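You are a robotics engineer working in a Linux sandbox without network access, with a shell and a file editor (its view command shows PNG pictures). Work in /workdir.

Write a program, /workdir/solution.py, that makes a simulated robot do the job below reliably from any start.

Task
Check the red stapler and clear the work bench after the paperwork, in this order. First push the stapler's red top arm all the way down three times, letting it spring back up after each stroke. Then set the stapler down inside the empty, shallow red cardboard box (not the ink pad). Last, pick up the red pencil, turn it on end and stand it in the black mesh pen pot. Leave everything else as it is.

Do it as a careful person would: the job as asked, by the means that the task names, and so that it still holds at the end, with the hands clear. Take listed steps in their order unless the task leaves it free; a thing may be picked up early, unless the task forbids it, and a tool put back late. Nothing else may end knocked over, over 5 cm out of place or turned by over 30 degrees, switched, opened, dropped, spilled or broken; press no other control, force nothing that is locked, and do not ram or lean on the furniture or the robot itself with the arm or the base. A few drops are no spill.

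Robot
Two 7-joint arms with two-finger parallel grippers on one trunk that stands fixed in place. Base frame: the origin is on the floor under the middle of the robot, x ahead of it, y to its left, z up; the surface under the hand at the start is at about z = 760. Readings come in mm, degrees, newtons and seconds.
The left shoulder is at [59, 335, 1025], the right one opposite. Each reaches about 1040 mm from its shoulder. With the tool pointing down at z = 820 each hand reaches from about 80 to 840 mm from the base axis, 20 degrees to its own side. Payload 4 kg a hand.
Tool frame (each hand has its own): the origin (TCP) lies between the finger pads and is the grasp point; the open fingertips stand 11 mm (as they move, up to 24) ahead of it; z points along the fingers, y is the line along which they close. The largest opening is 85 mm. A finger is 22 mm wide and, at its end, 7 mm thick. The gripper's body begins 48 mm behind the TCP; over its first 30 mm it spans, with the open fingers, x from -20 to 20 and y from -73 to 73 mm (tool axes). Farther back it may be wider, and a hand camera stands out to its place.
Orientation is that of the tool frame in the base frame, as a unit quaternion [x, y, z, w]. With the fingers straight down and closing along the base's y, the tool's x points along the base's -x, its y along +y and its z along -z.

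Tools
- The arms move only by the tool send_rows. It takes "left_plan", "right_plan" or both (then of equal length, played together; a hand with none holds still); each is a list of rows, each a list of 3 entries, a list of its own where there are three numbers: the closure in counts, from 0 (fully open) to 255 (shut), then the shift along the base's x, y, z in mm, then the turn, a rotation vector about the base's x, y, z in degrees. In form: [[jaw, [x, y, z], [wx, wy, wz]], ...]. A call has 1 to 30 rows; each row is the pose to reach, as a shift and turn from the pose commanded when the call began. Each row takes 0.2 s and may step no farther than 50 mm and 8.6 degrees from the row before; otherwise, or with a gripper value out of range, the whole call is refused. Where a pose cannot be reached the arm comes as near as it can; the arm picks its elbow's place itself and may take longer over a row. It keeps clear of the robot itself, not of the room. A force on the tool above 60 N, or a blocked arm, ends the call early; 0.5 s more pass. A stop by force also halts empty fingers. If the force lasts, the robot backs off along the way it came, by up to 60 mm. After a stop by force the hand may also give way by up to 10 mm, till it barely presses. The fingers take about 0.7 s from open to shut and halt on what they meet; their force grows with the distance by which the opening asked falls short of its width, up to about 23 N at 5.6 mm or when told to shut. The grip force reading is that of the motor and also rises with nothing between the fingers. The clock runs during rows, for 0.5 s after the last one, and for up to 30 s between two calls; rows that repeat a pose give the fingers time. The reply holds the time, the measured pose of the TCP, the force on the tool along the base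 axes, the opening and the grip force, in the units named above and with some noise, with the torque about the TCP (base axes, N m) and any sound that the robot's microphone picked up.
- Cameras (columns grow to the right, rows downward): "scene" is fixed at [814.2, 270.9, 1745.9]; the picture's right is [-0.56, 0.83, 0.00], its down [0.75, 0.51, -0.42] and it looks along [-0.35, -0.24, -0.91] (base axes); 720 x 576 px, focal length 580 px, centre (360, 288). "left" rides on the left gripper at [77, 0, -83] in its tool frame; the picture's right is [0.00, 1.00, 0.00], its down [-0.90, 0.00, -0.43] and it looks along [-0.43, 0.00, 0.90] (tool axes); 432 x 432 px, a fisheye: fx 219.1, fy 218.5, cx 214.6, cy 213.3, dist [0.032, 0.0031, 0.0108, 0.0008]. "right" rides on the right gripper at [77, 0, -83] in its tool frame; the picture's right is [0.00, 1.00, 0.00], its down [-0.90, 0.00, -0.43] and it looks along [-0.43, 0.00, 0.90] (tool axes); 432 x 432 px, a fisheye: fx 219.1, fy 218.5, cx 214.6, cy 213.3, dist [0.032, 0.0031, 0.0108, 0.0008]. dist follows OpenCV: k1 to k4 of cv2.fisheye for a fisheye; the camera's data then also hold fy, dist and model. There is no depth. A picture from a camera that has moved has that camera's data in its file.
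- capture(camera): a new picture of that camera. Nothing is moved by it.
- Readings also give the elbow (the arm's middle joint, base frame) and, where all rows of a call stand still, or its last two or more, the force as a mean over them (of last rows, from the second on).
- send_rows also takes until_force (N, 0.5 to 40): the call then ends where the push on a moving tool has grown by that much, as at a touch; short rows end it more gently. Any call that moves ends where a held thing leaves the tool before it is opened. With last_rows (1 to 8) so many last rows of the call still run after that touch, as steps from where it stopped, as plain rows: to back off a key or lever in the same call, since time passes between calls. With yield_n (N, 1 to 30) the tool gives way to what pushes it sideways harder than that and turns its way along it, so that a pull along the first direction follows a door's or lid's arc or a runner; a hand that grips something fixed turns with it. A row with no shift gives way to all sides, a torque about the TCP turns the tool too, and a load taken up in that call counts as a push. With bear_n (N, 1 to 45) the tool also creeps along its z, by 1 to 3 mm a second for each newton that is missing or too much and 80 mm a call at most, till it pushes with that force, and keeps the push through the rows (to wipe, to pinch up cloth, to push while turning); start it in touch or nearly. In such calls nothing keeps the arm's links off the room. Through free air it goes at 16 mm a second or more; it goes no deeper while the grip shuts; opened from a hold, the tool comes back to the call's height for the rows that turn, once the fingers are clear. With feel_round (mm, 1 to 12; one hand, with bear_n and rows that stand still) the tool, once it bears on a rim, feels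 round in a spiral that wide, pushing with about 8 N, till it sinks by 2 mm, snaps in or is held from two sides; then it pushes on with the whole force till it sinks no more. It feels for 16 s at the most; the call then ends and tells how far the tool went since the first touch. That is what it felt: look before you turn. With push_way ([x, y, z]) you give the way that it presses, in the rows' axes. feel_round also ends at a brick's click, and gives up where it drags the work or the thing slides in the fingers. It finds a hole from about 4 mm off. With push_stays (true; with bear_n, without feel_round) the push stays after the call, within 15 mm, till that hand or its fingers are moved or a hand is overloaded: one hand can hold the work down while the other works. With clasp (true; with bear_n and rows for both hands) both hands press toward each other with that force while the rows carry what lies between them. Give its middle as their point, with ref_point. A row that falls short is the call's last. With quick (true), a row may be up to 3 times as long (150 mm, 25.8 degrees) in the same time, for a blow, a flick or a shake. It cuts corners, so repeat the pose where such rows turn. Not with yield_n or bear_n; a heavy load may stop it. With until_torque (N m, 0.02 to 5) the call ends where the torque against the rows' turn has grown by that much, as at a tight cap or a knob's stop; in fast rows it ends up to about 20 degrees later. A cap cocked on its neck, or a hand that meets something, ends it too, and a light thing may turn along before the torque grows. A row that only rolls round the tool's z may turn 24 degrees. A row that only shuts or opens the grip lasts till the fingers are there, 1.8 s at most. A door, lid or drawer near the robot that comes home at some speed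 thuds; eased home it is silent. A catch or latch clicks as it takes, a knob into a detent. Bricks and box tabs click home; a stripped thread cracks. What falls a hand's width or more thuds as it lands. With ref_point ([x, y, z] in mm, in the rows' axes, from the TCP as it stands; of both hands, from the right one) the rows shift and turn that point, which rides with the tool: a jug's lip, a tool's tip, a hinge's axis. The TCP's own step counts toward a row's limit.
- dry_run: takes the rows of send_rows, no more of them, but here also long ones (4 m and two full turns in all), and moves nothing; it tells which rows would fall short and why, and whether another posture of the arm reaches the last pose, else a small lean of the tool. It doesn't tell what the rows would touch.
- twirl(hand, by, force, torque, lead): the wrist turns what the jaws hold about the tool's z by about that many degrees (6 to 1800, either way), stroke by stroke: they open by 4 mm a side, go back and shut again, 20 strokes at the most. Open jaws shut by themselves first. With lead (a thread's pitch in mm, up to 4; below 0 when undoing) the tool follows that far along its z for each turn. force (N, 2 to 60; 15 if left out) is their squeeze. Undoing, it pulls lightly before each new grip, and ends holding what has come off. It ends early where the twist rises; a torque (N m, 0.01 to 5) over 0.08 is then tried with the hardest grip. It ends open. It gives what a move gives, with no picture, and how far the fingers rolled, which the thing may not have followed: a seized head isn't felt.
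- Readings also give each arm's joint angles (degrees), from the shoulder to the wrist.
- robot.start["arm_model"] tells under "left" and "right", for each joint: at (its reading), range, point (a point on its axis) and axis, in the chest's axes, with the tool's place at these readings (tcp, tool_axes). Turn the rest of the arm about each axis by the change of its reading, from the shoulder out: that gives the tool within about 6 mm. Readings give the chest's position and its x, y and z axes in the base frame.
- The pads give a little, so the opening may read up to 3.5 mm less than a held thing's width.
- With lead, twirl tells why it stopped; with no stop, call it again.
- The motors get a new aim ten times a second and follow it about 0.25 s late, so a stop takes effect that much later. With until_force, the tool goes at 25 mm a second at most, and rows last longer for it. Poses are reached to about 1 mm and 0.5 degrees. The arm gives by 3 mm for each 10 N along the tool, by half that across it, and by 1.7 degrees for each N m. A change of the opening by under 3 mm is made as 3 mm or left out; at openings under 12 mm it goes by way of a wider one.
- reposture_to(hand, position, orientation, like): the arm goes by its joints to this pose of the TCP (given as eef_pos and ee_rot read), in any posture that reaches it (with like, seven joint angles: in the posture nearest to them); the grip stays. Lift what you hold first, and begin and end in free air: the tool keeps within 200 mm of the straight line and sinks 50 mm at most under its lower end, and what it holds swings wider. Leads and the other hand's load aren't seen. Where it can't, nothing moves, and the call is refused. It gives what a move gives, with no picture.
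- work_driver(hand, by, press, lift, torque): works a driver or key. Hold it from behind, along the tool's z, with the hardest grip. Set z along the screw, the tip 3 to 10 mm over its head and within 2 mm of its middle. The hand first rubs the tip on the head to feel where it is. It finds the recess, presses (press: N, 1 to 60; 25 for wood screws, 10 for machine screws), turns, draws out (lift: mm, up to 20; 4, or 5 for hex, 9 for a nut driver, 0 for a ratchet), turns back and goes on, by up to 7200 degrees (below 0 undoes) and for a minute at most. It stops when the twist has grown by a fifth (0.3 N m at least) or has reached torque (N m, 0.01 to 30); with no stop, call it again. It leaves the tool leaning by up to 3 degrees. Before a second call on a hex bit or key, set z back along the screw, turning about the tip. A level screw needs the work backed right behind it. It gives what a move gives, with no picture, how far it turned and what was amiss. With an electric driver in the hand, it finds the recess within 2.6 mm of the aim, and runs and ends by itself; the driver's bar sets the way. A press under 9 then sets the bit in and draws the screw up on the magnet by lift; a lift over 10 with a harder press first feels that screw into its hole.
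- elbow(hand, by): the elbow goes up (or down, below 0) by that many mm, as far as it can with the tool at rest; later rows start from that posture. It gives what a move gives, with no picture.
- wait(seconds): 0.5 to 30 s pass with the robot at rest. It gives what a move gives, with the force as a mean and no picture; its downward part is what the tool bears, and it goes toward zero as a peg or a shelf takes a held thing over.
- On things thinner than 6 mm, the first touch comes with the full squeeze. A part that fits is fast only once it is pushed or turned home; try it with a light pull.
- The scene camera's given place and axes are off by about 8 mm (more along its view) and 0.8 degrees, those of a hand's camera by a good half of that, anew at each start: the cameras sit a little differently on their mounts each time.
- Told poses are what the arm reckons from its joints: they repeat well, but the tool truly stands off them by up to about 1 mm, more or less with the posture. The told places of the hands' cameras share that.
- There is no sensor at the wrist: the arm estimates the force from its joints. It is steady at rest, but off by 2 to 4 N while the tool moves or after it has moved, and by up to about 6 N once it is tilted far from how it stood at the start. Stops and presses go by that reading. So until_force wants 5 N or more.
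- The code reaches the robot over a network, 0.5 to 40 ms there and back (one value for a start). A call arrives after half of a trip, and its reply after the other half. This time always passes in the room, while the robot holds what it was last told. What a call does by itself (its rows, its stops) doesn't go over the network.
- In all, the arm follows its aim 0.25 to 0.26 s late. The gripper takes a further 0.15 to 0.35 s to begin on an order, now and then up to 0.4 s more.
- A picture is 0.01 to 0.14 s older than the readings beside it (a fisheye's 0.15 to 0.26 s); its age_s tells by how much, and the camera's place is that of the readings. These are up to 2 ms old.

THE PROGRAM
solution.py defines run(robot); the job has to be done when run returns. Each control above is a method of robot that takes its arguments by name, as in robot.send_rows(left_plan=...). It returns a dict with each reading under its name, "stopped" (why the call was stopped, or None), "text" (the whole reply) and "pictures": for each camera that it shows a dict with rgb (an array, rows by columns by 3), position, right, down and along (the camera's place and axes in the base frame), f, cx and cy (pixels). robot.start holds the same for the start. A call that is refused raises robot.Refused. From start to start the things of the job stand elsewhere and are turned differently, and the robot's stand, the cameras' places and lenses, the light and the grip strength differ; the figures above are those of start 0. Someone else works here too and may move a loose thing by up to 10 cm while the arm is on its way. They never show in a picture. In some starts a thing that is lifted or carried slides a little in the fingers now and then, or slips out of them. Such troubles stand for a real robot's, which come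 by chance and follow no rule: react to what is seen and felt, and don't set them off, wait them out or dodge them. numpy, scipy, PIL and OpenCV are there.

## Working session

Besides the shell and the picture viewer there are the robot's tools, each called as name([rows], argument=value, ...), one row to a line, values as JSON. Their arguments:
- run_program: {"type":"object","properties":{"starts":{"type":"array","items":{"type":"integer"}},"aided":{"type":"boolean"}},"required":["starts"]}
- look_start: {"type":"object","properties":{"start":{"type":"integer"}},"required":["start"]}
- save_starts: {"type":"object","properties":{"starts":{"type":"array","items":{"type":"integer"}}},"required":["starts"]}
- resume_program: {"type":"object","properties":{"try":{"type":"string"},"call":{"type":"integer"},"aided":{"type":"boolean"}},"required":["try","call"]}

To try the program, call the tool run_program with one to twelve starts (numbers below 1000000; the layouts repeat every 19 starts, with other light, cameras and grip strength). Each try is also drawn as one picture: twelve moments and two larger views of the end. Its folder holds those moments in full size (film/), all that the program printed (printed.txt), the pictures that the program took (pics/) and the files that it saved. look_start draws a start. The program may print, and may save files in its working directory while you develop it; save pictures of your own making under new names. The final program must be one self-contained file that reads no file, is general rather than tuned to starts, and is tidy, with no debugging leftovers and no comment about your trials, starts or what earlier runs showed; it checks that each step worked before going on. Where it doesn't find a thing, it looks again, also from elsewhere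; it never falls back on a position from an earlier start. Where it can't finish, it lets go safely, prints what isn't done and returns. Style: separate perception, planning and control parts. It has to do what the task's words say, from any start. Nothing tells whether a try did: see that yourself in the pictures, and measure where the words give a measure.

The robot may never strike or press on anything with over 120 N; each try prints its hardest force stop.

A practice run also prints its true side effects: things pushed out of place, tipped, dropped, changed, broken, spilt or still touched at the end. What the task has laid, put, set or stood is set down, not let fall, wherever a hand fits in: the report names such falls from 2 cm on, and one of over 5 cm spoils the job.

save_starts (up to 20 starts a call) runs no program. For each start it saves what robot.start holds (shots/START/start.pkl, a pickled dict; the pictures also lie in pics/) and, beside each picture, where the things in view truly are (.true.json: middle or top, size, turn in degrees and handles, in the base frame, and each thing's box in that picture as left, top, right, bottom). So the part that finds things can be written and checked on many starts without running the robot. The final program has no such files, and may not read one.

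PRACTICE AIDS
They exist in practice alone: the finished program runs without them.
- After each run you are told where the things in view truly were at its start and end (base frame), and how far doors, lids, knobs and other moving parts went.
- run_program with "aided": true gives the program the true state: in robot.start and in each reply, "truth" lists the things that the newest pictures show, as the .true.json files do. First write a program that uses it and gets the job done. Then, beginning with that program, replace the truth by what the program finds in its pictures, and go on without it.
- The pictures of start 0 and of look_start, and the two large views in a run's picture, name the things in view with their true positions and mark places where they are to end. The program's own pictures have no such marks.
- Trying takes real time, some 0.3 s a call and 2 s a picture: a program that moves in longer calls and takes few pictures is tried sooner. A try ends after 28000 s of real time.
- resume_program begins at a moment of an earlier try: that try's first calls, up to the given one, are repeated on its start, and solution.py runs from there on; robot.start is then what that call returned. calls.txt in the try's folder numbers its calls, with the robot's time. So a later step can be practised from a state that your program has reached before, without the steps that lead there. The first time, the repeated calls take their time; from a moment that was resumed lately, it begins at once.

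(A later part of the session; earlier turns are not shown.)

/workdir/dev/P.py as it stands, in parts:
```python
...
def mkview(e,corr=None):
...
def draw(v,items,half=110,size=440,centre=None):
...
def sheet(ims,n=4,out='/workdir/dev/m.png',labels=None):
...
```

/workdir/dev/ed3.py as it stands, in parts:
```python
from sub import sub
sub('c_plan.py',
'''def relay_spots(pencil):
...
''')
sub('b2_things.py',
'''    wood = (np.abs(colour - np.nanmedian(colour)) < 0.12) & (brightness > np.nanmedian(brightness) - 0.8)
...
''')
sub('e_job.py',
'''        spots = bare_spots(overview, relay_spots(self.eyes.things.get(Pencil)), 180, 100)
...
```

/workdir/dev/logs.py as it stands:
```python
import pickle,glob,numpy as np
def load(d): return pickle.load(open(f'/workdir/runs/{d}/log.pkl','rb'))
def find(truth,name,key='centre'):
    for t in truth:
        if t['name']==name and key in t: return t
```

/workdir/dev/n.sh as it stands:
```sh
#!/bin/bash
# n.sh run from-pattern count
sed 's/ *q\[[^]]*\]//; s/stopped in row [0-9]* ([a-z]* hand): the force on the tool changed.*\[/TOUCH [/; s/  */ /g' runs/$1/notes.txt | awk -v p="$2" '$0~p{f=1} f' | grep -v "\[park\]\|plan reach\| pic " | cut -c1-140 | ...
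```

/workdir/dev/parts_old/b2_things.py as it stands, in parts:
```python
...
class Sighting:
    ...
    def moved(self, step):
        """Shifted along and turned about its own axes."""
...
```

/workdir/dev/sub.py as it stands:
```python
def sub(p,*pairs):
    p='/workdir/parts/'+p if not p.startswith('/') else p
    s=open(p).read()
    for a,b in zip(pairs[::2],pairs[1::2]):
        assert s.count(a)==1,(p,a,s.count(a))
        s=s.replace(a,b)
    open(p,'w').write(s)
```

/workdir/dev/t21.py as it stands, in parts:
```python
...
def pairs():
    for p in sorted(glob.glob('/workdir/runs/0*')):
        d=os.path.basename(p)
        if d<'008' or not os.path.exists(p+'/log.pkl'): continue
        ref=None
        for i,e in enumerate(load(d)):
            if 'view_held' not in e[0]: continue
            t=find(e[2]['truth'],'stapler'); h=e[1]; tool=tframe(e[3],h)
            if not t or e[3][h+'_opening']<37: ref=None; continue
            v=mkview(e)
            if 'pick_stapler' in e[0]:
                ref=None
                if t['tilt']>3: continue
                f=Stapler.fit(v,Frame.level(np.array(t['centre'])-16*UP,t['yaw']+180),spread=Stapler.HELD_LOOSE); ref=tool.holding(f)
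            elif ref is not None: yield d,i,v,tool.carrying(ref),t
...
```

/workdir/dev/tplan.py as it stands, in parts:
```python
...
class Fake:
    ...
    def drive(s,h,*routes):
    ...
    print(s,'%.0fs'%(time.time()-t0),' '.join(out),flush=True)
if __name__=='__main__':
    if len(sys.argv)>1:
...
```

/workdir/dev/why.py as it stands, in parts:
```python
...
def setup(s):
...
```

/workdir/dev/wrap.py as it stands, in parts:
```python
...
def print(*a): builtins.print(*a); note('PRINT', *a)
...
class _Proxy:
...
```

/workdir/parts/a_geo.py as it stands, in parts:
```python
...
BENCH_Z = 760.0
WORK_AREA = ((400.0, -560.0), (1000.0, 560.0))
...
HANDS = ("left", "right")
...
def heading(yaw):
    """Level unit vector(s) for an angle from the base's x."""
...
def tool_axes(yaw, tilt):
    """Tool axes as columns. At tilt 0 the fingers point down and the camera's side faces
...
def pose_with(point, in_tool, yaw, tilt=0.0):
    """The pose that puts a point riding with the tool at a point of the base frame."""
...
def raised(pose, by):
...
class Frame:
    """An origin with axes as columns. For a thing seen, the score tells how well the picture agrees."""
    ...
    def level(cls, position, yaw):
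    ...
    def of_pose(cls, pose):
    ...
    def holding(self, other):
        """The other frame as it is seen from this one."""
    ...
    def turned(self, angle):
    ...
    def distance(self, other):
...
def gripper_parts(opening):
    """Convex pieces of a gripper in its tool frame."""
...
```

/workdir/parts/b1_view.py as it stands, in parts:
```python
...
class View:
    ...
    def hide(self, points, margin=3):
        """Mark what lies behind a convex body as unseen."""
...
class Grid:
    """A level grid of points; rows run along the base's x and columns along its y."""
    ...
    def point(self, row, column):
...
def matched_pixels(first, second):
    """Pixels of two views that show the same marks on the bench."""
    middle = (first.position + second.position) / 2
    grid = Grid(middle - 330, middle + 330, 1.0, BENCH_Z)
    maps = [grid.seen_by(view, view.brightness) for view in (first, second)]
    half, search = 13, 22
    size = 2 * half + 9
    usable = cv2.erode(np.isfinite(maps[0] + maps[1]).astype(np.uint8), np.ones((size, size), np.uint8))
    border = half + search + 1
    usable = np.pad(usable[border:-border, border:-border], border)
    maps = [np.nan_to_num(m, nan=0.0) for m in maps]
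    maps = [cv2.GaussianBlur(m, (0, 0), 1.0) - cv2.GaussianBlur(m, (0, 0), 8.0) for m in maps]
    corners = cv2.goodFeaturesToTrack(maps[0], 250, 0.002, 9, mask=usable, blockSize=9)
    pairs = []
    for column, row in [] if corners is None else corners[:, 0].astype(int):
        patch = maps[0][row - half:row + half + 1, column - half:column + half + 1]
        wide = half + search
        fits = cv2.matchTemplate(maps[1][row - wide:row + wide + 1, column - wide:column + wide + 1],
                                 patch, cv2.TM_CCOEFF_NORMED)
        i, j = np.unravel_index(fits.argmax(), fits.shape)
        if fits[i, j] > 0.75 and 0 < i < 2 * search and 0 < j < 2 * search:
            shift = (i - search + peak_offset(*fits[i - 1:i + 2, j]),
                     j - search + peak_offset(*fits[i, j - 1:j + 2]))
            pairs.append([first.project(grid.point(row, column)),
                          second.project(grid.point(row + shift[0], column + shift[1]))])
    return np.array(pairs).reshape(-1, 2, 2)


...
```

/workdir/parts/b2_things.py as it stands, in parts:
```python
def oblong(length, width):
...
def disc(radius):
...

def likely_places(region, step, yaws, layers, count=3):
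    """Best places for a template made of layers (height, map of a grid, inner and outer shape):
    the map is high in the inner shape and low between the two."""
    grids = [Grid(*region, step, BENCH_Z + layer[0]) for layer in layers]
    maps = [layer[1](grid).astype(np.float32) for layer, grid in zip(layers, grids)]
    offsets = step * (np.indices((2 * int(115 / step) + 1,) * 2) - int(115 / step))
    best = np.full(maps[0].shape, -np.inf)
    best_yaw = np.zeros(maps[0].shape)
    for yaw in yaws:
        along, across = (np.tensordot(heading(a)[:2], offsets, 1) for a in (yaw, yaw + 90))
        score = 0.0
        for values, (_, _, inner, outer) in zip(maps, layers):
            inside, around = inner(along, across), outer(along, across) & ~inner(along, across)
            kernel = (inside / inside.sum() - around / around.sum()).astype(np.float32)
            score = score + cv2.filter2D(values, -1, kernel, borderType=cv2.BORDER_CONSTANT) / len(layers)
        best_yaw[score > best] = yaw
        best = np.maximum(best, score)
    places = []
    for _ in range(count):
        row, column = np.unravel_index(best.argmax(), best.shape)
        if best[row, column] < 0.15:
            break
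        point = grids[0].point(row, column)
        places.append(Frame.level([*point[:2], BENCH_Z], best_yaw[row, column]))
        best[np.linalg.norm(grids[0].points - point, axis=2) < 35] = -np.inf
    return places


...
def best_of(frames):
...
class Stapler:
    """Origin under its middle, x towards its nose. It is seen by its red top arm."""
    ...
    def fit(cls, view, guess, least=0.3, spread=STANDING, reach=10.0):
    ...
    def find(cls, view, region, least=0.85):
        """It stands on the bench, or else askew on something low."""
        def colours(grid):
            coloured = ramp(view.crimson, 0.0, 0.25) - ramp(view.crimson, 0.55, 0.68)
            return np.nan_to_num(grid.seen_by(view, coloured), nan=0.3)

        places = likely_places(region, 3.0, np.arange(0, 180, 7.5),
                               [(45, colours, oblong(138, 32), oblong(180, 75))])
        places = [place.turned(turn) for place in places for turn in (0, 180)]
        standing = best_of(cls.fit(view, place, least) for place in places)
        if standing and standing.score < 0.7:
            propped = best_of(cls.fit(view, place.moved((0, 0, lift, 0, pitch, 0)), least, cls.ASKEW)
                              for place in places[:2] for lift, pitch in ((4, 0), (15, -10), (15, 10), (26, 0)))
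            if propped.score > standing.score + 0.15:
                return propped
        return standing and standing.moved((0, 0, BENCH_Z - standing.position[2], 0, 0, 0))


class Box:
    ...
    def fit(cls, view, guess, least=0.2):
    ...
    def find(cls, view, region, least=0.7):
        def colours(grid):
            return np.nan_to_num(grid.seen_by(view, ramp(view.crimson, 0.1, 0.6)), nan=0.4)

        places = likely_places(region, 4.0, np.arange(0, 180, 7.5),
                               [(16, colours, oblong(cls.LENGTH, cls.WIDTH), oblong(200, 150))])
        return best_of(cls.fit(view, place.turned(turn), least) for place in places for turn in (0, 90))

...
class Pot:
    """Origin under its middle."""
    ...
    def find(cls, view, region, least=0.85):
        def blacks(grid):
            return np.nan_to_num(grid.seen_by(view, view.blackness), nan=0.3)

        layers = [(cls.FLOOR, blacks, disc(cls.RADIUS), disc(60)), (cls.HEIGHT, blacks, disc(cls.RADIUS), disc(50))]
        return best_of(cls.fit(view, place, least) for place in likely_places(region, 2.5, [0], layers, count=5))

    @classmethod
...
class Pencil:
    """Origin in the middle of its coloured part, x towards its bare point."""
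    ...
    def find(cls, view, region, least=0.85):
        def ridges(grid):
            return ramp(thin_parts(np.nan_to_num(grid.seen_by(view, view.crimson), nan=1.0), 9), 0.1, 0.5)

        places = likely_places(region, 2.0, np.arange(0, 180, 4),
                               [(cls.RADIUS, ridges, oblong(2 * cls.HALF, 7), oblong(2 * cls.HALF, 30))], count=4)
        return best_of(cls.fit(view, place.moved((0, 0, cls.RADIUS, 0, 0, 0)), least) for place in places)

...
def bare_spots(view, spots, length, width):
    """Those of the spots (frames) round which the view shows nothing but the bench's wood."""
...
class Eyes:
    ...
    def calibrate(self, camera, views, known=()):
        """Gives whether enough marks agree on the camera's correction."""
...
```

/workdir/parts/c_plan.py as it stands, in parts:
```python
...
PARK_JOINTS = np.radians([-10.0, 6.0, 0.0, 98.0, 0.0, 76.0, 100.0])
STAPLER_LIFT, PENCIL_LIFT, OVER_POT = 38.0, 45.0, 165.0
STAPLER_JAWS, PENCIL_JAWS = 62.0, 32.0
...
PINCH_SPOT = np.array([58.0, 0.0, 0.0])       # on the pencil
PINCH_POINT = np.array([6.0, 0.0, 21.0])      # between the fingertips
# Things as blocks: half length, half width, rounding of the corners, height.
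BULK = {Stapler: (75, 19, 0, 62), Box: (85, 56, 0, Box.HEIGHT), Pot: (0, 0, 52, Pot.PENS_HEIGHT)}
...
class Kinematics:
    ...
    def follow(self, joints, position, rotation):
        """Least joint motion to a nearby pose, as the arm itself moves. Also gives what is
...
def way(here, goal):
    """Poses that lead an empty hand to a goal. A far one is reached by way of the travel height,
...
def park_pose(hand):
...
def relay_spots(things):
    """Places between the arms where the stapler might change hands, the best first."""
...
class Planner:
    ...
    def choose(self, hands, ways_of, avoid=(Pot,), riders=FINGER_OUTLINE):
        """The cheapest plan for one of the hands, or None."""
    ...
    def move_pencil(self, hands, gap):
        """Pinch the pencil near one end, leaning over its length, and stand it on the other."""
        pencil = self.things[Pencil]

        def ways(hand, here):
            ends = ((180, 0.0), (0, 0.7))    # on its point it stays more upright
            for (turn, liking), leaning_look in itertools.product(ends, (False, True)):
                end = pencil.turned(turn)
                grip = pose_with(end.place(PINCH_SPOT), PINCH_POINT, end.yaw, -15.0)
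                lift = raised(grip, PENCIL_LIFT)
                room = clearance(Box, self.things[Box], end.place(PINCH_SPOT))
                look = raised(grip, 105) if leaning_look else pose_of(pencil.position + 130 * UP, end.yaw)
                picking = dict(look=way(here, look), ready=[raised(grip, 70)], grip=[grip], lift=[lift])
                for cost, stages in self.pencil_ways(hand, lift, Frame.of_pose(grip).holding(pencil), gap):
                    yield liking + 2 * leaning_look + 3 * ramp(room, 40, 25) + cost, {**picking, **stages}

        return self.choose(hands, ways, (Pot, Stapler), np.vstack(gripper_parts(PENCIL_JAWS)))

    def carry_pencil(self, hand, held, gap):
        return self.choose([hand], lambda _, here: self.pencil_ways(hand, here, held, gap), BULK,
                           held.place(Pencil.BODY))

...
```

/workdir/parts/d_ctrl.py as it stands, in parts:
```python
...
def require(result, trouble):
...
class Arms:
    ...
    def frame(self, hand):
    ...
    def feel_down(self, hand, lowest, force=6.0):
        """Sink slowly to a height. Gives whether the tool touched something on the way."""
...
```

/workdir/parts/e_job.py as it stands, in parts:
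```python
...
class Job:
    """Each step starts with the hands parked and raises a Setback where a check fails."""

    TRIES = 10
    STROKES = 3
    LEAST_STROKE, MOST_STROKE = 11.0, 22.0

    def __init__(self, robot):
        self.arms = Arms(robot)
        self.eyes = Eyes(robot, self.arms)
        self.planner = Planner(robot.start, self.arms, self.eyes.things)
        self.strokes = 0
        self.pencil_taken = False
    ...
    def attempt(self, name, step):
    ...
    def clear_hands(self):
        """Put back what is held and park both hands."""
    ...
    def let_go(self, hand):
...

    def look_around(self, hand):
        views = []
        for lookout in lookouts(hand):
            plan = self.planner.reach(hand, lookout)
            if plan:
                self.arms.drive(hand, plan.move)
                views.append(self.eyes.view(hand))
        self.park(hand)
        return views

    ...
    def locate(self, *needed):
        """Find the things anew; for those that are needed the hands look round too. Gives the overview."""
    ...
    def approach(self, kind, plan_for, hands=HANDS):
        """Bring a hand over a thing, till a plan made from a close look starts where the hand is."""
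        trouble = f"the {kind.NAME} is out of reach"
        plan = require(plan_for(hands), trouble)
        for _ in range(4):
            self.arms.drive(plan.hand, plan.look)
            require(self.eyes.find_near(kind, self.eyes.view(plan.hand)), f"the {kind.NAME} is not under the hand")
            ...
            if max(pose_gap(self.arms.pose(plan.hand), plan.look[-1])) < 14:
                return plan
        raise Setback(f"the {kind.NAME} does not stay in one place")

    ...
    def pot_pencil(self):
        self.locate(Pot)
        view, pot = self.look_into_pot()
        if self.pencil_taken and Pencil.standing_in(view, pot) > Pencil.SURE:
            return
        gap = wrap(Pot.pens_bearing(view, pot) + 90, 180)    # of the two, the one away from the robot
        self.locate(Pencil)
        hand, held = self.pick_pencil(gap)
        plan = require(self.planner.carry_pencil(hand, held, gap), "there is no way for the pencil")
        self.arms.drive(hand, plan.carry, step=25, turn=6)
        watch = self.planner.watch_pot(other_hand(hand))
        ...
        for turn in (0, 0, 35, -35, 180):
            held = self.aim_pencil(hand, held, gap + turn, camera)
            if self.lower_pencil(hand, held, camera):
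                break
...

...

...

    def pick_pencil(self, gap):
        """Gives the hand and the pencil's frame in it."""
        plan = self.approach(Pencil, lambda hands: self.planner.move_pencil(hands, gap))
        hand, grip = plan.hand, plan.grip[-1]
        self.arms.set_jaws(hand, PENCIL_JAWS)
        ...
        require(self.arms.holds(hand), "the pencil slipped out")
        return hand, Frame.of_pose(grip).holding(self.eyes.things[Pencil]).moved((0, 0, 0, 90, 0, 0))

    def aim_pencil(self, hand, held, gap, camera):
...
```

```bash
cd /workdir && grep -h "held stapler" runs/010_*/notes.txt | sed 's/  */ /g; s/at \[[^]]*\]//' | cut -c1-120 | awk '$3<0.8 || /tilt [4-9]|tilt [1-9][0-9]/'; grep "standing_in\| side " runs/010_*/notes.txt | sed 's/  */ /g; s/at \[[^]]*\]//; s/runs.010_//; s/.notes.txt//' | cut -c1-150
```

```text
 held stapler 0.73  yaw 43 ERR [ 0. 0.7 -1.7 -0.4] moved [-0.1 0.5 -1.9] pitch 0.0
 held stapler 0.91  yaw 88 ERR [ 3.4 0.1 1.1 -0. ] tilt 11 moved [ 2. -0.1 -4.6] pitch 9.0
start10: side pencil 0.82  yaw 28 ERR [ 8.9 0.1 -18.8 -179.8] tilt 84 moved [24. -0.5 0. ] x [-57. 0.5 0. ]
start10: standing_in 1.00
start11: side pencil 1.00  yaw -164 ERR [5.2 0.2 5. 1.6] tilt 84 moved [-0. -1.9 0. ] x [57. 0.4 -0. ]
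start11: standing_in 1.00
start14: standing_in 0.00
start14: standing_in 0.00
start14: standing_in 0.00
start14: side pencil 0.89  yaw 16 ERR [ 5.8 0.3 -8. 1.7] tilt 84 moved [ 0. -1. 0.] x [57. -0.4 0. ]
start14: standing_in 1.00
start15: side pencil 1.00  yaw -159 ERR [ 3.9 -0.4 6.1 1. ] tilt 84 moved [-1. -2.4 -0. ] x [57. 0.4 -0. ]
start15: standing_in 0.99
start16: standing_in 0.00
start16: standing_in 0.00
start16: standing_in 0.00
start16: standing_in 0.00
start16: standing_in 0.00
start16: standing_in 0.00
start16: standing_in 0.00
start16: standing_in 0.00
start16: standing_in 0.00
start17: side pencil 0.99  yaw -161 ERR [ 6.6 -0.4 5. 1.7] tilt 84 moved [ 1. -0.2 -0. ] x [57. 0.2 0. ]
start17: standing_in 0.98
start4: standing_in 0.00
start4: side pencil 0.96  yaw -177 ERR [5.2 0.7 5.7 5.7] tilt 84 moved [-1. -2.2 0. ] x [57. -0.4 0. ]
start4: side pencil 0.96  yaw -173 ERR [5.4 1. 4.6 5.2] tilt 84 moved [ 1. -0.4 -0. ] x [57. 0.3 0. ]
start4: standing_in 0.98
start6: side pencil 0.98  yaw -159 ERR [ 5.4 0.6 4.9 -0. ] tilt 83 moved [-0. -1.5 0. ] x [57. 0.4 -0. ]
start6: standing_in 1.00
start7: side pencil 0.81  yaw 18 ERR [ 6.8 0.1 -18.9 -176.7] tilt 84 moved [21. -3. -0.] x [-57. 0.4 0. ]
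start7: standing_in 1.00
start9: side pencil 0.81  yaw 16 ERR [ 3. 0.1 -7.2 3.3] tilt 85 moved [0. 1.6 0. ] x [57. -0.8 0. ]
start9: standing_in 0.97
```

```bash
cd /workdir/dev && cat > t25.py <<'E'
from P import *
import os
def cases():
    for p in sorted(glob.glob('/workdir/runs/0*')):
        d=os.path.basename(p)
        if d<'008' or not os.path.exists(p+'/log.pkl'): continue
        L=load(d); idx=[i for i,e in enumerate(L) if e[1]=='scene' and 'locate' in e[0]]
        for i in sorted({idx[0],idx[min(2,len(idx)-1)]}):
            t=find(L[i][2]['truth'],'pen pot') or find(L[i][2]['truth'],'pen pot','top')
            if t: yield d,i,mkview(L[i]),Frame.level([*(t.get('centre') or t['top'])[:2],760],0)
if __name__=='__main__':
    ims=[];lab=[]
    for d,i,v,g in cases():
        f=Pot.find(v,WORK_AREA); h=Pot.fit(v,g,0.85)
        if f.score<.72 or f.distance(g)>4:
            print(d,i,'find %.2f off %.0f; at truth %.2f off %.0f'%(f.score,f.distance(g),h.score,h.distance(g)))
            ims.append(draw(v,[(Pot,g)],50,300)); lab.append('%s/%d'%(d,i))
            b=v.blackness; v.picture=dict(v.picture,rgb=(np.dstack([b]*3)*255).astype(np.uint8)); ims.append(draw(v,[(Pot,g)],50,300)); lab.append('')
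    sheet(ims[:24],6,labels=lab)
E
python3 t25.py
```

```text
010_start14 7 find 0.65 off 1; at truth 0.65 off 1
010_start14 14 find 0.65 off 1; at truth 0.65 off 1
010_start15 7 find 0.89 off 23; at truth 0.17 off 7
010_start15 20 find 0.89 off 23; at truth 0.17 off 7
010_start16 7 find 0.28 off 26; at truth 0.79 off 1
010_start16 31 find 0.29 off 26; at truth 0.80 off 1
010_start6 7 find 0.30 off 21; at truth 0.88 off 2
010_start6 31 find 0.29 off 21; at truth 0.88 off 2
```

View /workdir/dev/m.png

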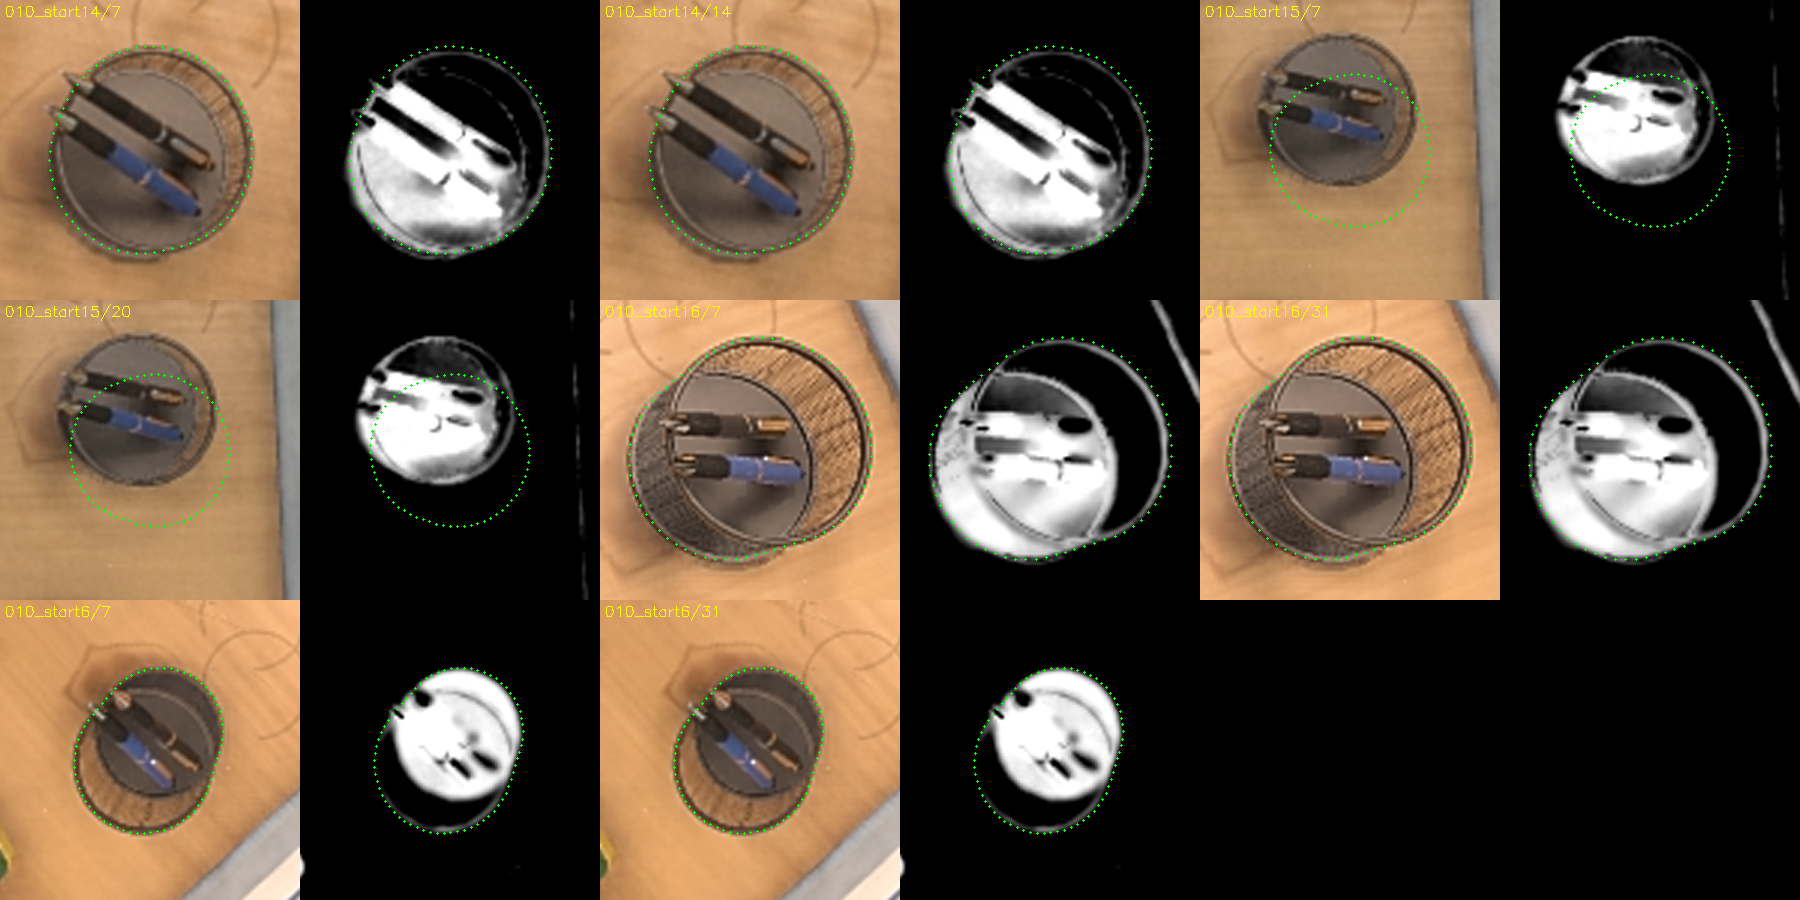

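```bash
cd /workdir && grep "calibrate " runs/0{08,09,10}_*/notes.txt | sed 's/runs.//; s/.notes.txt: *calibrate//' | grep scene; grep "keep\|REJECT" runs/010_start15/notes.txt | sed 's/  */ /g' | head -40
```

```text
008_start0 scene True [-3.6 -3.9 -5.2  0.2 -0.6  0.1]
008_start1 scene True [-5.4 -0.3  0.9  0.  -0.9 -0.2]
008_start5 scene True [ 3.9 -1.1 -3.5  0.1  0.6 -0.1]
008_start8 scene True [1.  0.4 3.2 0.4 0.1 0.1]
009_start1 scene True [-5.7 -0.9  3.8 -0.  -0.9 -0.1]
009_start10 scene True [ 1.   2.4  9.9 -0.2  0.1 -0.1]
009_start2 scene True [-2.5 -1.1  4.7  0.4 -0.   0.4]
009_start3 scene True [-1.6  4.6 -4.4 -0.7  0.1  0.1]
009_start4 scene True [ 3.1 -2.4 -7.5  0.4  0.6  0.4]
009_start9 scene True [-5.3 -2.2 -5.5  0.2 -0.5  0. ]
010_start10 scene True [ 1.   1.5  9.7 -0.2  0.2  0. ]
010_start11 scene True [ 0.8  6.4  7.6 -1.   0.2  0.2]
010_start14 scene True [ 2.3 -2.2  2.1  0.4  0.4  0.2]
010_start15 scene False None
010_start16 scene True [ 4.   0.6 10.  -0.4  0.   0.2]
010_start17 scene True [-1.2 -0.7  1.2  0.1 -0.1  0. ]
010_start4 scene True [ 3.7 -2.8 -9.1  0.4  0.6  0.4]
010_start6 scene True [-2.2 -2.3 -5.4 -0.1 -0.6  0.6]
010_start7 scene True [ 1.   4.3 11.6 -0.5 -0.   0.6]
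010_start9 scene True [-6.2 -1.5 -4.4  0.2 -0.5  0.1]
 keep stapler 0.98 at [ 604.1 -224.4 760. ] yaw 61 ERR [-15.2 14.3 0. 0.1]
 keep red card box 0.91 at [531.4 405.3 759.1] yaw 131 ERR [ -9.6 -22.8 0. -0.1]
 keep pen pot 0.89 at [748.3 194. 760. ] yaw 0 ERR [ 6. -21.7 0. 0. ]
 keep pencil 0.93 at [451.2 -83.2 764. ] yaw -113 ERR [ 16.2 -16.3 0. 0.6]
 keep stapler 0.94 at [ 624.9 -217.6 760. ] yaw 61 ERR [ 0.8 -0.6 0. -0.4]
 keep stapler 0.98 at [ 624.6 -218.4 760. ] yaw 60 ERR [-0. -0.7 0. -0.6]
 keep stapler 0.98 at [ 604.7 -224.5 760. ] yaw 61 ERR [-15.5 14.6 0. -0.1]
 keep red card box 0.91 at [531.4 405.3 759.1] yaw 131 ERR [ -9.7 -22.8 0. -0.1]
 keep pen pot 0.89 at [748.3 194.1 760. ] yaw 0 ERR [ 5.9 -21.7 0. 0. ]
 keep pencil 0.93 at [451.2 -83.2 764. ] yaw -113 ERR [ 16.2 -16.3 0. 0.6]
 keep stapler 0.93 at [ 626. -217.4 760. ] yaw 60 ERR [ 1. -0.6 0. -0.6]
 keep stapler 0.98 at [ 625.1 -218.3 760. ] yaw 60 ERR [-0.2 -0.2 0. -0.7]
 keep stapler 0.88 at [538.5 -6.3 760. ] yaw 91 ERR [-5.9 21.6 0. -0.3]
 keep red card box 0.92 at [531.4 405.3 759.2] yaw 131 ERR [ -9.7 -22.8 0. -0.1]
 keep pen pot 0.89 at [748.3 194. 760. ] yaw 0 ERR [ 6. -21.7 0. 0. ]
 keep pencil 0.93 at [451.2 -83.2 764. ] yaw -113 ERR [ 16.2 -16.3 0. 0.6]
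 keep stapler 0.95 at [558.9 -0.3 760. ] yaw 91 ERR [-0.2 1.1 0. -0.2]
 keep stapler 0.91 at [559. -0.9 760. ] yaw 91 ERR [-0.9 1. 0. -0.1]
 keep red card box 1.00 at [554.6 412.1 757.2] yaw 131 ERR [ 0.4 -0.9 0. -0. ]
 keep red card box 0.99 at [554.7 411.9 757. ] yaw 131 ERR [ 0.6 -0.9 0. -0.2]
 keep red card box 0.97 at [554.8 411.7 757.4] yaw 131 ERR [ 0.8 -1. 0. -0.1]
 keep stapler 0.92 at [555.3 411.6 764. ] yaw 131 ERR [-1.3 0.7 -0. 0.2]
 keep red card box 0.96 at [555. 412.1 756.4] yaw 131 ERR [ 0.7 -0.6 0. -0.1]
 keep stapler 0.86 at [530.3 406.9 760. ] yaw 131 ERR [11.6 22.7 -4. -0.1]
 keep red card box 0.89 at [531.5 405.2 759.1] yaw 131 ERR [ -9.5 -22.8 0. -0. ]
 keep pen pot 0.89 at [748.3 194.1 760. ] yaw 0 ERR [ 5.9 -21.7 0. 0. ]
 keep pencil 0.93 at [451.2 -83.2 764. ] yaw -113 ERR [ 16.2 -16.3 0. 0.6]
 REJECT pen pot 0.22 at [751.3 196.8 760. ] yaw 0 ERR [ 3.2 -18.7 0. 0. ]
 keep pen pot 0.88 at [770.3 198.4 760. ] yaw 0 ERR [1.6 0.3 0. 0. ]
 keep stapler 0.86 at [530.3 406.9 760. ] yaw 131 ERR [11.6 22.7 -4. 0. ]
 keep red card box 0.89 at [531.6 405.2 759.1] yaw 131 ERR [ -9.5 -22.8 0. -0. ]
 keep pen pot 0.89 at [748.3 194. 760. ] yaw 0 ERR [ 6. -21.7 0. 0. ]
 keep pencil 0.93 at [451.2 -83.2 764. ] yaw -113 ERR [ 16.2 -16.3 0. 0.6]
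 keep pencil 0.95 at [472.8 -76.2 764. ] yaw -114 ERR [0.9 0.6 0. 0. ]
 keep pencil 0.95 at [472.7 -76.1 764. ] yaw -114 ERR [0.9 0.5 0. 0.1]
 keep pen pot 0.81 at [770.8 200. 760. ] yaw 0 ERR [-0. 0.8 0. 0. ]
 keep pen pot 0.84 at [770.5 199.7 760. ] yaw 0 ERR [0.3 0.5 0. 0. ]
 keep pen pot 0.85 at [770.6 199.6 760. ] yaw 0 ERR [0.4 0.6 0. 0. ]
 keep pen pot 0.84 at [771.5 198.9 760. ] yaw 0 ERR [1.1 1.5 0. 0. ]
```

```bash
cd /workdir/dev && cat > ed4.py <<'E'
from sub import sub
sub('b1_view.py','''    half, search = 13, 22
''','''    half, search = 13, 22 if second.fisheye else 40
''')
sub('b2_things.py',
'''        layers = [(cls.FLOOR, blacks, disc(cls.RADIUS), disc(60)), (cls.HEIGHT, blacks, disc(cls.RADIUS), disc(50))]
        return best_of(cls.fit(view, place, least) for place in likely_places(region, 2.5, [0], layers, count=5))
''','''        places = likely_places(region, 2.5, [0], cls.FLOOR, blacks, disc(cls.RADIUS), disc(60), count=6)
        return best_of(cls.fit(view, place.moved((x, y, 0, 0, 0, 0)), least)
                       for place in places for x, y in ((0, 0), (12, 0), (-12, 0), (0, 12), (0, -12)))
''',
'''def likely_places(region, step, yaws, layers, count=3):
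    """Best places for a template made of layers (height, map of a grid, inner and outer shape):
    the map is high in the inner shape and low between the two."""
    grids = [Grid(*region, step, BENCH_Z + layer[0]) for layer in layers]
    maps = [layer[1](grid).astype(np.float32) for layer, grid in zip(layers, grids)]
    offsets = step * (np.indices((2 * int(115 / step) + 1,) * 2) - int(115 / step))
    best = np.full(maps[0].shape, -np.inf)
    best_yaw = np.zeros(maps[0].shape)
    for yaw in yaws:
        along, across = (np.tensordot(heading(a)[:2], offsets, 1) for a in (yaw, yaw + 90))
        score = 0.0
        for values, (_, _, inner, outer) in zip(maps, layers):
            inside, around = inner(along, across), outer(along, across) & ~inner(along, across)
            kernel = (inside / inside.sum() - around / around.sum()).astype(np.float32)
            score = score + cv2.filter2D(values, -1, kernel, borderType=cv2.BORDER_CONSTANT) / len(layers)
''','''def likely_places(region, step, yaws, height, map_of, inner, outer, count=3):
    """Places where the map of a grid at that height is high in the inner shape and low between the two."""
    grid = Grid(*region, step, BENCH_Z + height)
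    values = map_of(grid).astype(np.float32)
    offsets = step * (np.indices((2 * int(115 / step) + 1,) * 2) - int(115 / step))
    best = np.full(values.shape, -np.inf)
    best_yaw = np.zeros(values.shape)
    for yaw in yaws:
        along, across = (np.tensordot(heading(a)[:2], offsets, 1) for a in (yaw, yaw + 90))
        inside, around = inner(along, across), outer(along, across) & ~inner(along, across)
        kernel = (inside / inside.sum() - around / around.sum()).astype(np.float32)
        score = cv2.filter2D(values, -1, kernel, borderType=cv2.BORDER_CONSTANT)
''',
'''        point = grids[0].point(row, column)
''','''        point = grid.point(row, column)
''',
'''        best[np.linalg.norm(grids[0].points - point, axis=2) < 35] = -np.inf
''','''        best[np.linalg.norm(grid.points - point, axis=2) < 35] = -np.inf
''',
'''        places = likely_places(region, 3.0, np.arange(0, 180, 7.5),
                               [(45, colours, oblong(138, 32), oblong(180, 75))])
''','''        places = likely_places(region, 3.0, np.arange(0, 180, 7.5), 45, colours, oblong(138, 32), oblong(180, 75))
''',
'''        places = likely_places(region, 4.0, np.arange(0, 180, 7.5),
                               [(16, colours, oblong(cls.LENGTH, cls.WIDTH), oblong(200, 150))])
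''','''        places = likely_places(region, 4.0, np.arange(0, 180, 7.5), 16, colours,
                               oblong(cls.LENGTH, cls.WIDTH), oblong(200, 150))
''',
'''        places = likely_places(region, 2.0, np.arange(0, 180, 4),
                               [(cls.RADIUS, ridges, oblong(2 * cls.HALF, 7), oblong(2 * cls.HALF, 30))], count=4)
''','''        places = likely_places(region, 2.0, np.arange(0, 180, 4), cls.RADIUS, ridges,
                               oblong(2 * cls.HALF, 7), oblong(2 * cls.HALF, 30), count=4)
''')
E
python3 ed4.py; cat > t26.py <<'E'
from P import *
import os,collections,time
R=collections.defaultdict(list)
for p in sorted(glob.glob('/workdir/runs/0*')):
    d=os.path.basename(p)
    if d<'009' or not os.path.exists(p+'/log.pkl'): continue
    L=load(d); C={e[1]:e[4] for e in L if e[4] is not None}
    known=[mkview(e,C[e[1]]) for e in L[:6]]; c,n=calibrate([mkview(L[6])],known); C['scene']=c; print(d,'marks',n,c,end=' | ')
    seen=collections.Counter()
    for i,e in enumerate(L):
        t=find(e[2]['truth'],'pen pot') or find(e[2]['truth'],'pen pot','top')
        cat='scene' if e[1]=='scene' else e[0].split('/')[-1]
        if not t or cat not in ('scene','look_around','look_into_pot','aim_pencil','lower_pencil'): continue
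        seen[cat]+=1
        if seen[cat]>(6 if cat=='look_around' else 2): continue
        g=Frame.level([*(t.get('centre') or t['top'])[:2],760],0); v=mkview(e,C[e[1]])
        f=Pot.find(v,WORK_AREA) if cat in('scene','look_around') else Pot.find(v,(g.position[:2]-260,g.position[:2]+260),0.6)
        R[cat].append((f.score,f.distance(g)) if f else (0,999))
        if cat=='scene': print('%.2f/%.0f'%R[cat][-1],end=' ')
    print()
for k,r in R.items():
    r=np.array(r); ok=r[:,1]<6; print(k,len(r),'good',(ok&(r[:,0]>.55)).sum(),'scores',np.percentile(r[ok,0],[0,10,50]),'false',np.sort(r[~ok,0])[-4:])
E
time python3 t26.py
```

```text
009_start1 marks 190 [-5.06  0.03  0.99  0.07 -0.96 -0.26] | 0.87/1 0.87/1 Traceback (most recent call last):
  File "/workdir/dev/t26.py", line 8, in <module>
    known=[mkview(e,C[e[1]]) for e in L[:6]]; c,n=calibrate([mkview(L[6])],known); C['scene']=c; print(d,'marks',n,c,end=' | ')
                    ~^^^^^^
KeyError: 'left'

real	0m2.905s
user	0m3.115s
sys	0m0.155s
```

```bash
cd /workdir/dev && sed -i "s/if e\[4\] is not None}/if e[4] is not None}\n    for h,k in (('left',0),('right',3)):\n        if h not in C: C[h]=calibrate([mkview(e) for e in L[k:k+3]])[0]/" t26.py && time python3 t26.py
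```

```text
009_start1 marks 190 [-5.06  0.03  0.99  0.07 -0.96 -0.26] | 0.87/1 0.87/1 
009_start10 marks 300 [ 1.3   2.58  9.72 -0.14  0.12 -0.11] | 0.93/2 0.93/2 
009_start2 marks 257 [-2.17 -1.36  4.38  0.41 -0.03  0.42] | 0.88/1 0.88/1 
009_start3 marks 194 [-1.95  4.11 -3.96 -0.77  0.07  0.09] | 0.86/0 0.86/0 
009_start4 marks 231 [ 2.8  -2.31 -8.18  0.38  0.63  0.46] | 0.90/2 0.90/2 
009_start9 marks 354 [-4.95 -2.23 -5.48  0.19 -0.56  0.05] | 0.85/1 0.85/1 
010_start10 marks 253 [ 1.12  1.77  9.73 -0.21  0.17  0.03] | 0.93/2 0.93/2 
010_start11 marks 306 [ 0.59  6.37  6.88 -1.    0.22  0.24] | 0.90/0 0.90/0 
010_start14 marks 339 [ 2.17 -2.32  2.1   0.36  0.38  0.18] | 0.66/1 0.65/1 
010_start15 marks 334 [ 1.64  3.03 -1.71 -0.78  0.19 -0.  ] | 0.89/0 0.89/0 
010_start16 marks 216 [ 3.33  0.75  9.77 -0.35  0.1   0.24] | 0.79/1 0.79/1 
010_start17 marks 220 [-1.62 -0.6   1.2   0.11 -0.08 -0.08] | 0.94/1 0.94/1 
010_start4 marks 264 [ 3.39 -2.75 -9.62  0.38  0.61  0.46] | 0.90/2 0.89/2 
010_start6 marks 352 [-2.15 -1.99 -5.37 -0.07 -0.63  0.55] | 0.88/1 0.88/1 
010_start7 marks 251 [ 0.76  3.84 10.83 -0.58 -0.03  0.52] | 0.87/0 0.87/0 
010_start9 marks 362 [-6.27 -1.66 -4.29  0.22 -0.5   0.03] | 0.86/1 0.86/1 
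look_around 96 good 75 scores [0.26 0.61 0.71] false [0.39 0.4  0.41 0.6 ]
scene 32 good 32 scores [0.65 0.8  0.88] false []
look_into_pot 30 good 30 scores [0.84 0.86 0.88] false []
aim_pencil 14 good 14 scores [0.82 0.82 0.86] false []
lower_pencil 26 good 26 scores [0.82 0.83 0.86] false []
real	0m39.538s
user	0m42.616s
sys	0m0.770s
```

```bash
cd /workdir/dev && cat > ed5.py <<'E'
from sub import sub
sub('c_plan.py',
'''    def carry_pencil(self, hand, held, gap):
''','''    def fetch_pencil(self, hands, spots):
        """Pinch the pencil by one end, leaning away from it, which reaches farther and into tighter
        places, and lay it on one of the spots. Fingers that shut askew turn it straight."""
        pencil = self.things[Pencil]

        def pinch(frame, skew, tilt):
            return pose_with(frame.place(-PINCH_SPOT), PINCH_POINT * (-1, 1, 1), frame.yaw + skew, tilt)

        def ways(_, here):
            for turn, skew, tilt in itertools.product((0, 180), (0, -15, 15, -30, 30), (10, 22, 35)):
                grip = pinch(pencil.turned(turn), skew, tilt)
                for spot, spot_turn in itertools.product(spots[:2], (0, 180)):
                    place = pinch(spot.moved((0, 0, Pencil.RADIUS, 0, 0, spot_turn)), 0, tilt)
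                    yield abs(skew) / 15 + tilt / 35, dict(
                        look=way(here, raised(grip, 105)), ready=[raised(grip, 70)], grip=[grip],
                        carry=[raised(grip, PENCIL_LIFT), raised(place, PENCIL_LIFT)], place=[place])

        return self.choose(hands, ways, BULK, PINCHING_OUTLINE) if spots else None

    def carry_pencil(self, hand, held, gap):
''',
'''        return self.choose(hands, ways, (Pot, Stapler), np.vstack(gripper_parts(PENCIL_JAWS)))
''','''        return self.choose(hands, ways, (Pot, Stapler), PINCHING_OUTLINE)
''',
'''# Things as blocks''','''PINCHING_OUTLINE = np.vstack(gripper_parts(PENCIL_JAWS))
# Things as blocks''')
sub('e_job.py',
'''    TRIES = 10
''','''    TRIES = 15
''',
'''        self.locate(Pencil)
        hand, held = self.pick_pencil(gap)
        plan = require(self.planner.carry_pencil(hand, held, gap), "there is no way for the pencil")
''','''        self.bring_pencil_within_reach(gap)
        plan = self.pick_pencil(lambda hands: self.planner.move_pencil(hands, gap))
        hand = plan.hand
        held = Frame.of_pose(plan.grip[-1]).holding(self.eyes.things[Pencil]).moved((0, 0, 0, 90, 0, 0))
        plan = require(self.planner.carry_pencil(hand, held, gap), "there is no way for the pencil")
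''',
'''    def pick_pencil(self, gap):
        """Gives the hand and the pencil's frame in it."""
        plan = self.approach(Pencil, lambda hands: self.planner.move_pencil(hands, gap))
''','''    def bring_pencil_within_reach(self, gap):
        spots = bare_spots(self.locate(Pencil), relay_spots(self.eyes.things), 220, 80)
        direct = self.planner.move_pencil(HANDS, gap)
        if direct and direct.cost < 6 or not self.planner.fetch_pencil(HANDS, spots):
            return
        plan = self.pick_pencil(lambda hands: self.planner.fetch_pencil(hands, spots))
        self.arms.drive(plan.hand, plan.carry, step=25, turn=6)
        self.arms.feel_down(plan.hand, plan.place[-1][2])
        self.let_go(plan.hand)
        self.clear_hands()
        self.locate(Pencil)

    def pick_pencil(self, plan_for):
        """Gives the plan by which it was picked."""
        plan = self.approach(Pencil, plan_for)
''',
'''        return hand, Frame.of_pose(grip).holding(self.eyes.things[Pencil]).moved((0, 0, 0, 90, 0, 0))
''','''        return plan
''')
E
python3 ed5.py; cat > tpen2.py <<'E'
from why import *
import time
s=16
A,T,P=setup(s); S=pickle.load(open(f'/workdir/shots/{s}/start.pkl','rb'))
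for h in HANDS:
    q=PARK_JOINTS[None]; g=park_pose(h)
    for _ in range(5): q=P.chains[h].follow(q,g[None,:3],tool_axes(g[3:4],g[4:5]))[0]
    A.q[h]=q[0]; A.p[h]=g
v=mkview(('s','scene',S,S)); v.hide(T[Stapler].place(Stapler.BODY),10); T[Stapler]=Frame.level(T[Box].position,T[Box].yaw)
print(T[Pot].position)
for x in (720,780,840,900):
    row=[]; t0=time.time()
    for y in (-250,-100,0,60,250):
        c=''
        for yaw in range(0,180,30):
            T[Pencil]=Frame.level([x,y,764],yaw)
            if np.hypot(*(T[Pencil].place(Pencil.BODY)-T[Pot].position)[:,:2].T).min()<44: c+='x'; continue
            pl=P.move_pencil(HANDS,-15)
            if pl and pl.cost<6: c+=pl.hand[0]; continue
            spots=bare_spots(v,relay_spots(T),220,80); f=P.fetch_pencil(HANDS,spots); c+=f.hand[0].upper() if f else '+' if pl else '.'
        row.append(c)
    print(x,' '.join(row),'%.0fs'%(time.time()-t0),flush=True)
E
timeout 560 python3 tpen2.py; cat build.sh; sed -n 165,175p ../runs/010_start16/calls.txt
```

```text
[820. 150. 760.]
720 Rrrrrr rRrrLr llrRLL llRRLL +LllL. 26s
780 RRRRRr rRRRLL lRRR.L llxx.L LL.xxL 29s
840 RRRRRR RRRRLL RRRR.L RRRxx. L.xxLL 30s
900 RRR.RR RRR.LL LRR... .RR.xx ..x..L 27s
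#!/bin/bash
# usage: build.sh extra files...
cd /workdir; cat parts/[a-e]*.py "$@" > solution.py && python -c "import runpy; runpy.run_path('solution.py')['run']; print('ok')" && (python -m pyflakes solution.py 2>/dev/null; true)
165 270.3 s send_rows
166 274.3 s send_rows
167 276.5 s send_rows
168 277.6 s wait
169 279.3 s send_rows
170 283.7 s send_rows
171 286.1 s reposture_to
172 286.1 s capture
173 289.8 s send_rows
174 289.8 s capture
175 293.2 s send_rows
```

```bash
cd /workdir && cat > dev/mkresume.py <<'E'
import sys,pickle
s,steps=int(sys.argv[1]),sys.argv[2].split(',')
S=pickle.load(open(f'/workdir/shots/{s}/start.pkl','rb'))
open('/workdir/dev/res.py','w').write(f'''
def run(robot):
    global _P
    _P = _Proxy(robot); _P.start = dict(robot.start); _P.start.setdefault('arm_model', {S['arm_model']!r})
    j = _P.job = Job(_P)
    try:
        for n in {steps!r}: print(n, j.attempt(n, getattr(j, n)))
    finally: pickle.dump(_P.log, open('log.pkl', 'wb'))
''')
E
python3 dev/mkresume.py 16 calibrate_cameras,pot_pencil,clear_hands && dev/build.sh dev/wrap.py dev/res.py
```

```text
ok
```

resume_program(try="010_start16", call=171, aided=true)

```text
start 16: the program ran to its end; ended at 477 s after 90 calls; force stops 0; side effects: none; picture: runs/011_start16/film.png
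truly, at the start (base frame, mm): stapler arm middle [665.0, 124.0, 801.0], turned to -0.0 degrees (shut 0.0, open 9.0); stapler middle [666.0, 125.0, 776.0], turned -136.0 degrees; red box top [601.0, 295.0, 764.0], turned 178.0 degrees; pencil middle [704.0, -212.0, 764.0], turned 94.0 degrees; pen pot top [820.0, 150.0, 764.0], turned -90.0 degrees; red card box middle [601.0, 295.0, 773.0], turned 178.0 degrees; pen middle [808.0, 146.0, 825.0], turned -100.0 degrees; pen middle [825.0, 142.0, 824.0], turned -104.0 degrees; pen pot middle [820.0, 150.0, 809.0], turned -90.0 degrees
truly, at the end (base frame, mm): stapler arm middle [602.0, 294.0, 805.0], turned to -0.0 degrees (shut 0.0, open 9.0); stapler middle [602.0, 295.0, 780.0], turned -92.0 degrees; pencil middle [852.0, 154.0, 850.0], turned -165.0 degrees; pen pot top [820.0, 150.0, 764.0], turned -90.0 degrees; red card box middle [601.0, 294.0, 773.0], turned 178.0 degrees
truly, parts that move: stapler arm turns from 0 (shut) to 9 (open) degrees: -0 at the start, -0 to 9 on the way, -0 at the end; left bench drawer slides from 0 (shut) to 320 (open) mm: 0 at the start, 0 to 0 on the way, 0 at the end; right bench drawer slides from 0 (shut) to 320 (open) mm: 0 at the start, 0 to 0 on the way, 0 at the end; disc player lid turns from 0 (shut) to 100 (open) degrees: 0.1 at the start, 0.1 to 0.1 on the way, 0.1 at the end; disc player play key slides from 0 (shut) to 2 (open) mm: -0 at the start, -0 to -0 on the way, -0 at the end; disc player skip key slides from 0 (shut) to 2 (open) mm: -0 at the start, -0 to -0 on the way, -0 at the end; disc player open catch slides from 0 (shut) to 6 (open) mm: -0 at the start, -0 to -0 on the way, -0 at the end
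calibrate_cameras True
Trying to pot_pencil: stopped in row 3 (right hand): the held thing left the tool; the commanded pose is now the measured one.
pot_pencil True
clear_hands True
```

```bash
cd /workdir && dev/n.sh 011_start16 'pot_pencil' 90 | grep -v "keep  *\(stapler\|red\|pen pot\)"; ls runs/011_start16/film runs/011_start16/pics | head -50
```

```text
PRINT Trying to pot_pencil: stopped in row 3 (right hand): the held thing left the tool; the commanded pose is now the measured one.
 keep pencil 0.67 at [586.5 -2. 764. ] yaw 90 ERR [ 0.5 -1.5 0. 0. ] tilt 126
 plan view_pot left 0.4
#58 400.4 l 15 [815.6 152.6 991.6] F[-0.3 -1.7 -1.4] op 85.1 [look_into_pot]
 standing_in 0.00
 pens 255
 keep pencil 0.68 at [586.5 -2. 764. ] yaw 90 ERR [ 0.5 -1.5 0. 0. ] tilt 126
 plan move_pencil right 3.9
 plan move_pencil right 3.9
#62 409.6 r 14 [ 500.6 -157.3 992.8] F[-0.1 -0.2 -0.4] op 84.7 [approach]
#63 412.7 r 13 [586.1 -2.3 894.6] F[ 1.1 0.5 -0.9] op 84.7 [approach]
 keep pencil 0.96 at [585.1 -1. 764. ] yaw 90 ERR [ 1.5 -0.1 0. -0.2] tilt 126
 plan move_pencil right 2.9
#65 414.7 r 2 [586. -2.3 894.8] F[ 1.1 0.5 -0.9] op 32.3 [pick_pencil]
#66 416.1 r 4 [584.7 -59. 856. ] F[ 1.1 1. -0.5] op 32.3 [pick_pencil]
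#67 419.9 r 6g [585.2 -59. 785.3] F[ 1.3 -1.5 -0.1] op 32.3 TOUCH [pick_pencil]
#68 420.6 r 1 [584.2 -58.5 786.2] F[ 0.7 0.5 -0.9] op 32.3 [pick_pencil]
 unmoved True pencil 0.95 at [585.5 0. 764. ] yaw 90 ERR [ 2.5 -0.5 0. -0.1] tilt 126 was [585.1 -1. 764. ]
#70 422.0 r 2 [584.6 -58.7 786.6] F[ 0.8 0.6 -0.9] op 7.6 [pick_pencil]
#71 423.1 r 3 [584.4 -58.8 831.3] F[ 2. 0.2 -2.3] op 7.6 [pick_pencil]
 plan carry_pencil right 2.7
#72 426.8 r 15 [584.6 -58.5 872.6] F[ 0.3 -0.3 -1. ] op 7.6 []
#73 431.1 r 15 [691.4 107.3 957.7] F[3. 1.6 0.6] op 7.6 []
#74 435.2 r 14 [ 835.8 150.1 1079.4] F[3.9 0.4 0.2] op 7.6 []
 plan watch_pot left 2.6
#75 438.9 l 15 [697.3 309.5 949.6] F[-1.4 -3.5 -1.9] op 85.1 []
 side pencil 0.95 at [ 853.7 155.7 1019. ] yaw -162 ERR [ 5.6 -0.5 6. 3.1] tilt 92 moved [ 0. -3.1 0. ] x [57. -0.4 -0. ]
 plan insert_pencil right 0.9
#77 440.1 r 3 [ 835.5 148.5 1079.2] F[3.2 0.9 1.2] op 7.6 [aim_pencil]
#78 444.7 r 7g [835.5 148.9 976.5] F[3. 1.1 0.3] op 7.6 [lower_pencil]
#80 448.3 r 6g [836.1 148.6 915.5] F[2.8 0.7 1.1] op 7.6 TOUCH [lower_pencil]
#82 449.7 r 2 [835.2 148.5 915.1] F[ 3.5 0.2 -0.4] op 29.6 [let_go]
#83 451.8 r 8 [755.7 123.7 948.6] F[ 2.5 -0.7 0.8] op 29.6 []
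 plan view_pot left 0.4
#88 472.9 l 15 [816.4 152.5 991.8] F[ 0.3 -1.8 -1.1] op 85.1 [look_into_pot]
 standing_in 1.00
PRINT pot_pencil True
PRINT clear_hands True
runs/011_start16/film:
00_0s.png
01_27s.png
02_53s.png
03_87s.png
04_110s.png
05_142s.png
06_181s.png
07_226s.png
08_284s.png
09_352s.png
10_404s.png
11_477s.png

runs/011_start16/pics:
208_left.json
208_left.png
210_left.json
210_left.png
212_left.json
212_left.png
218_right.json
218_right.png
220_right.json
220_right.png
222_right.json
222_right.png
227_scene.json
227_scene.png
228_scene.json
228_scene.png
230_left.json
230_left.png
232_scene.json
232_scene.png
234_left.json
234_left.png
239_left.json
239_left.png
250_scene.json
250_scene.png
253_right.json
253_right.png
258_right.json
258_right.png
267_scene.json
267_scene.png
269_left.json
269_left.png
271_scene.json
```

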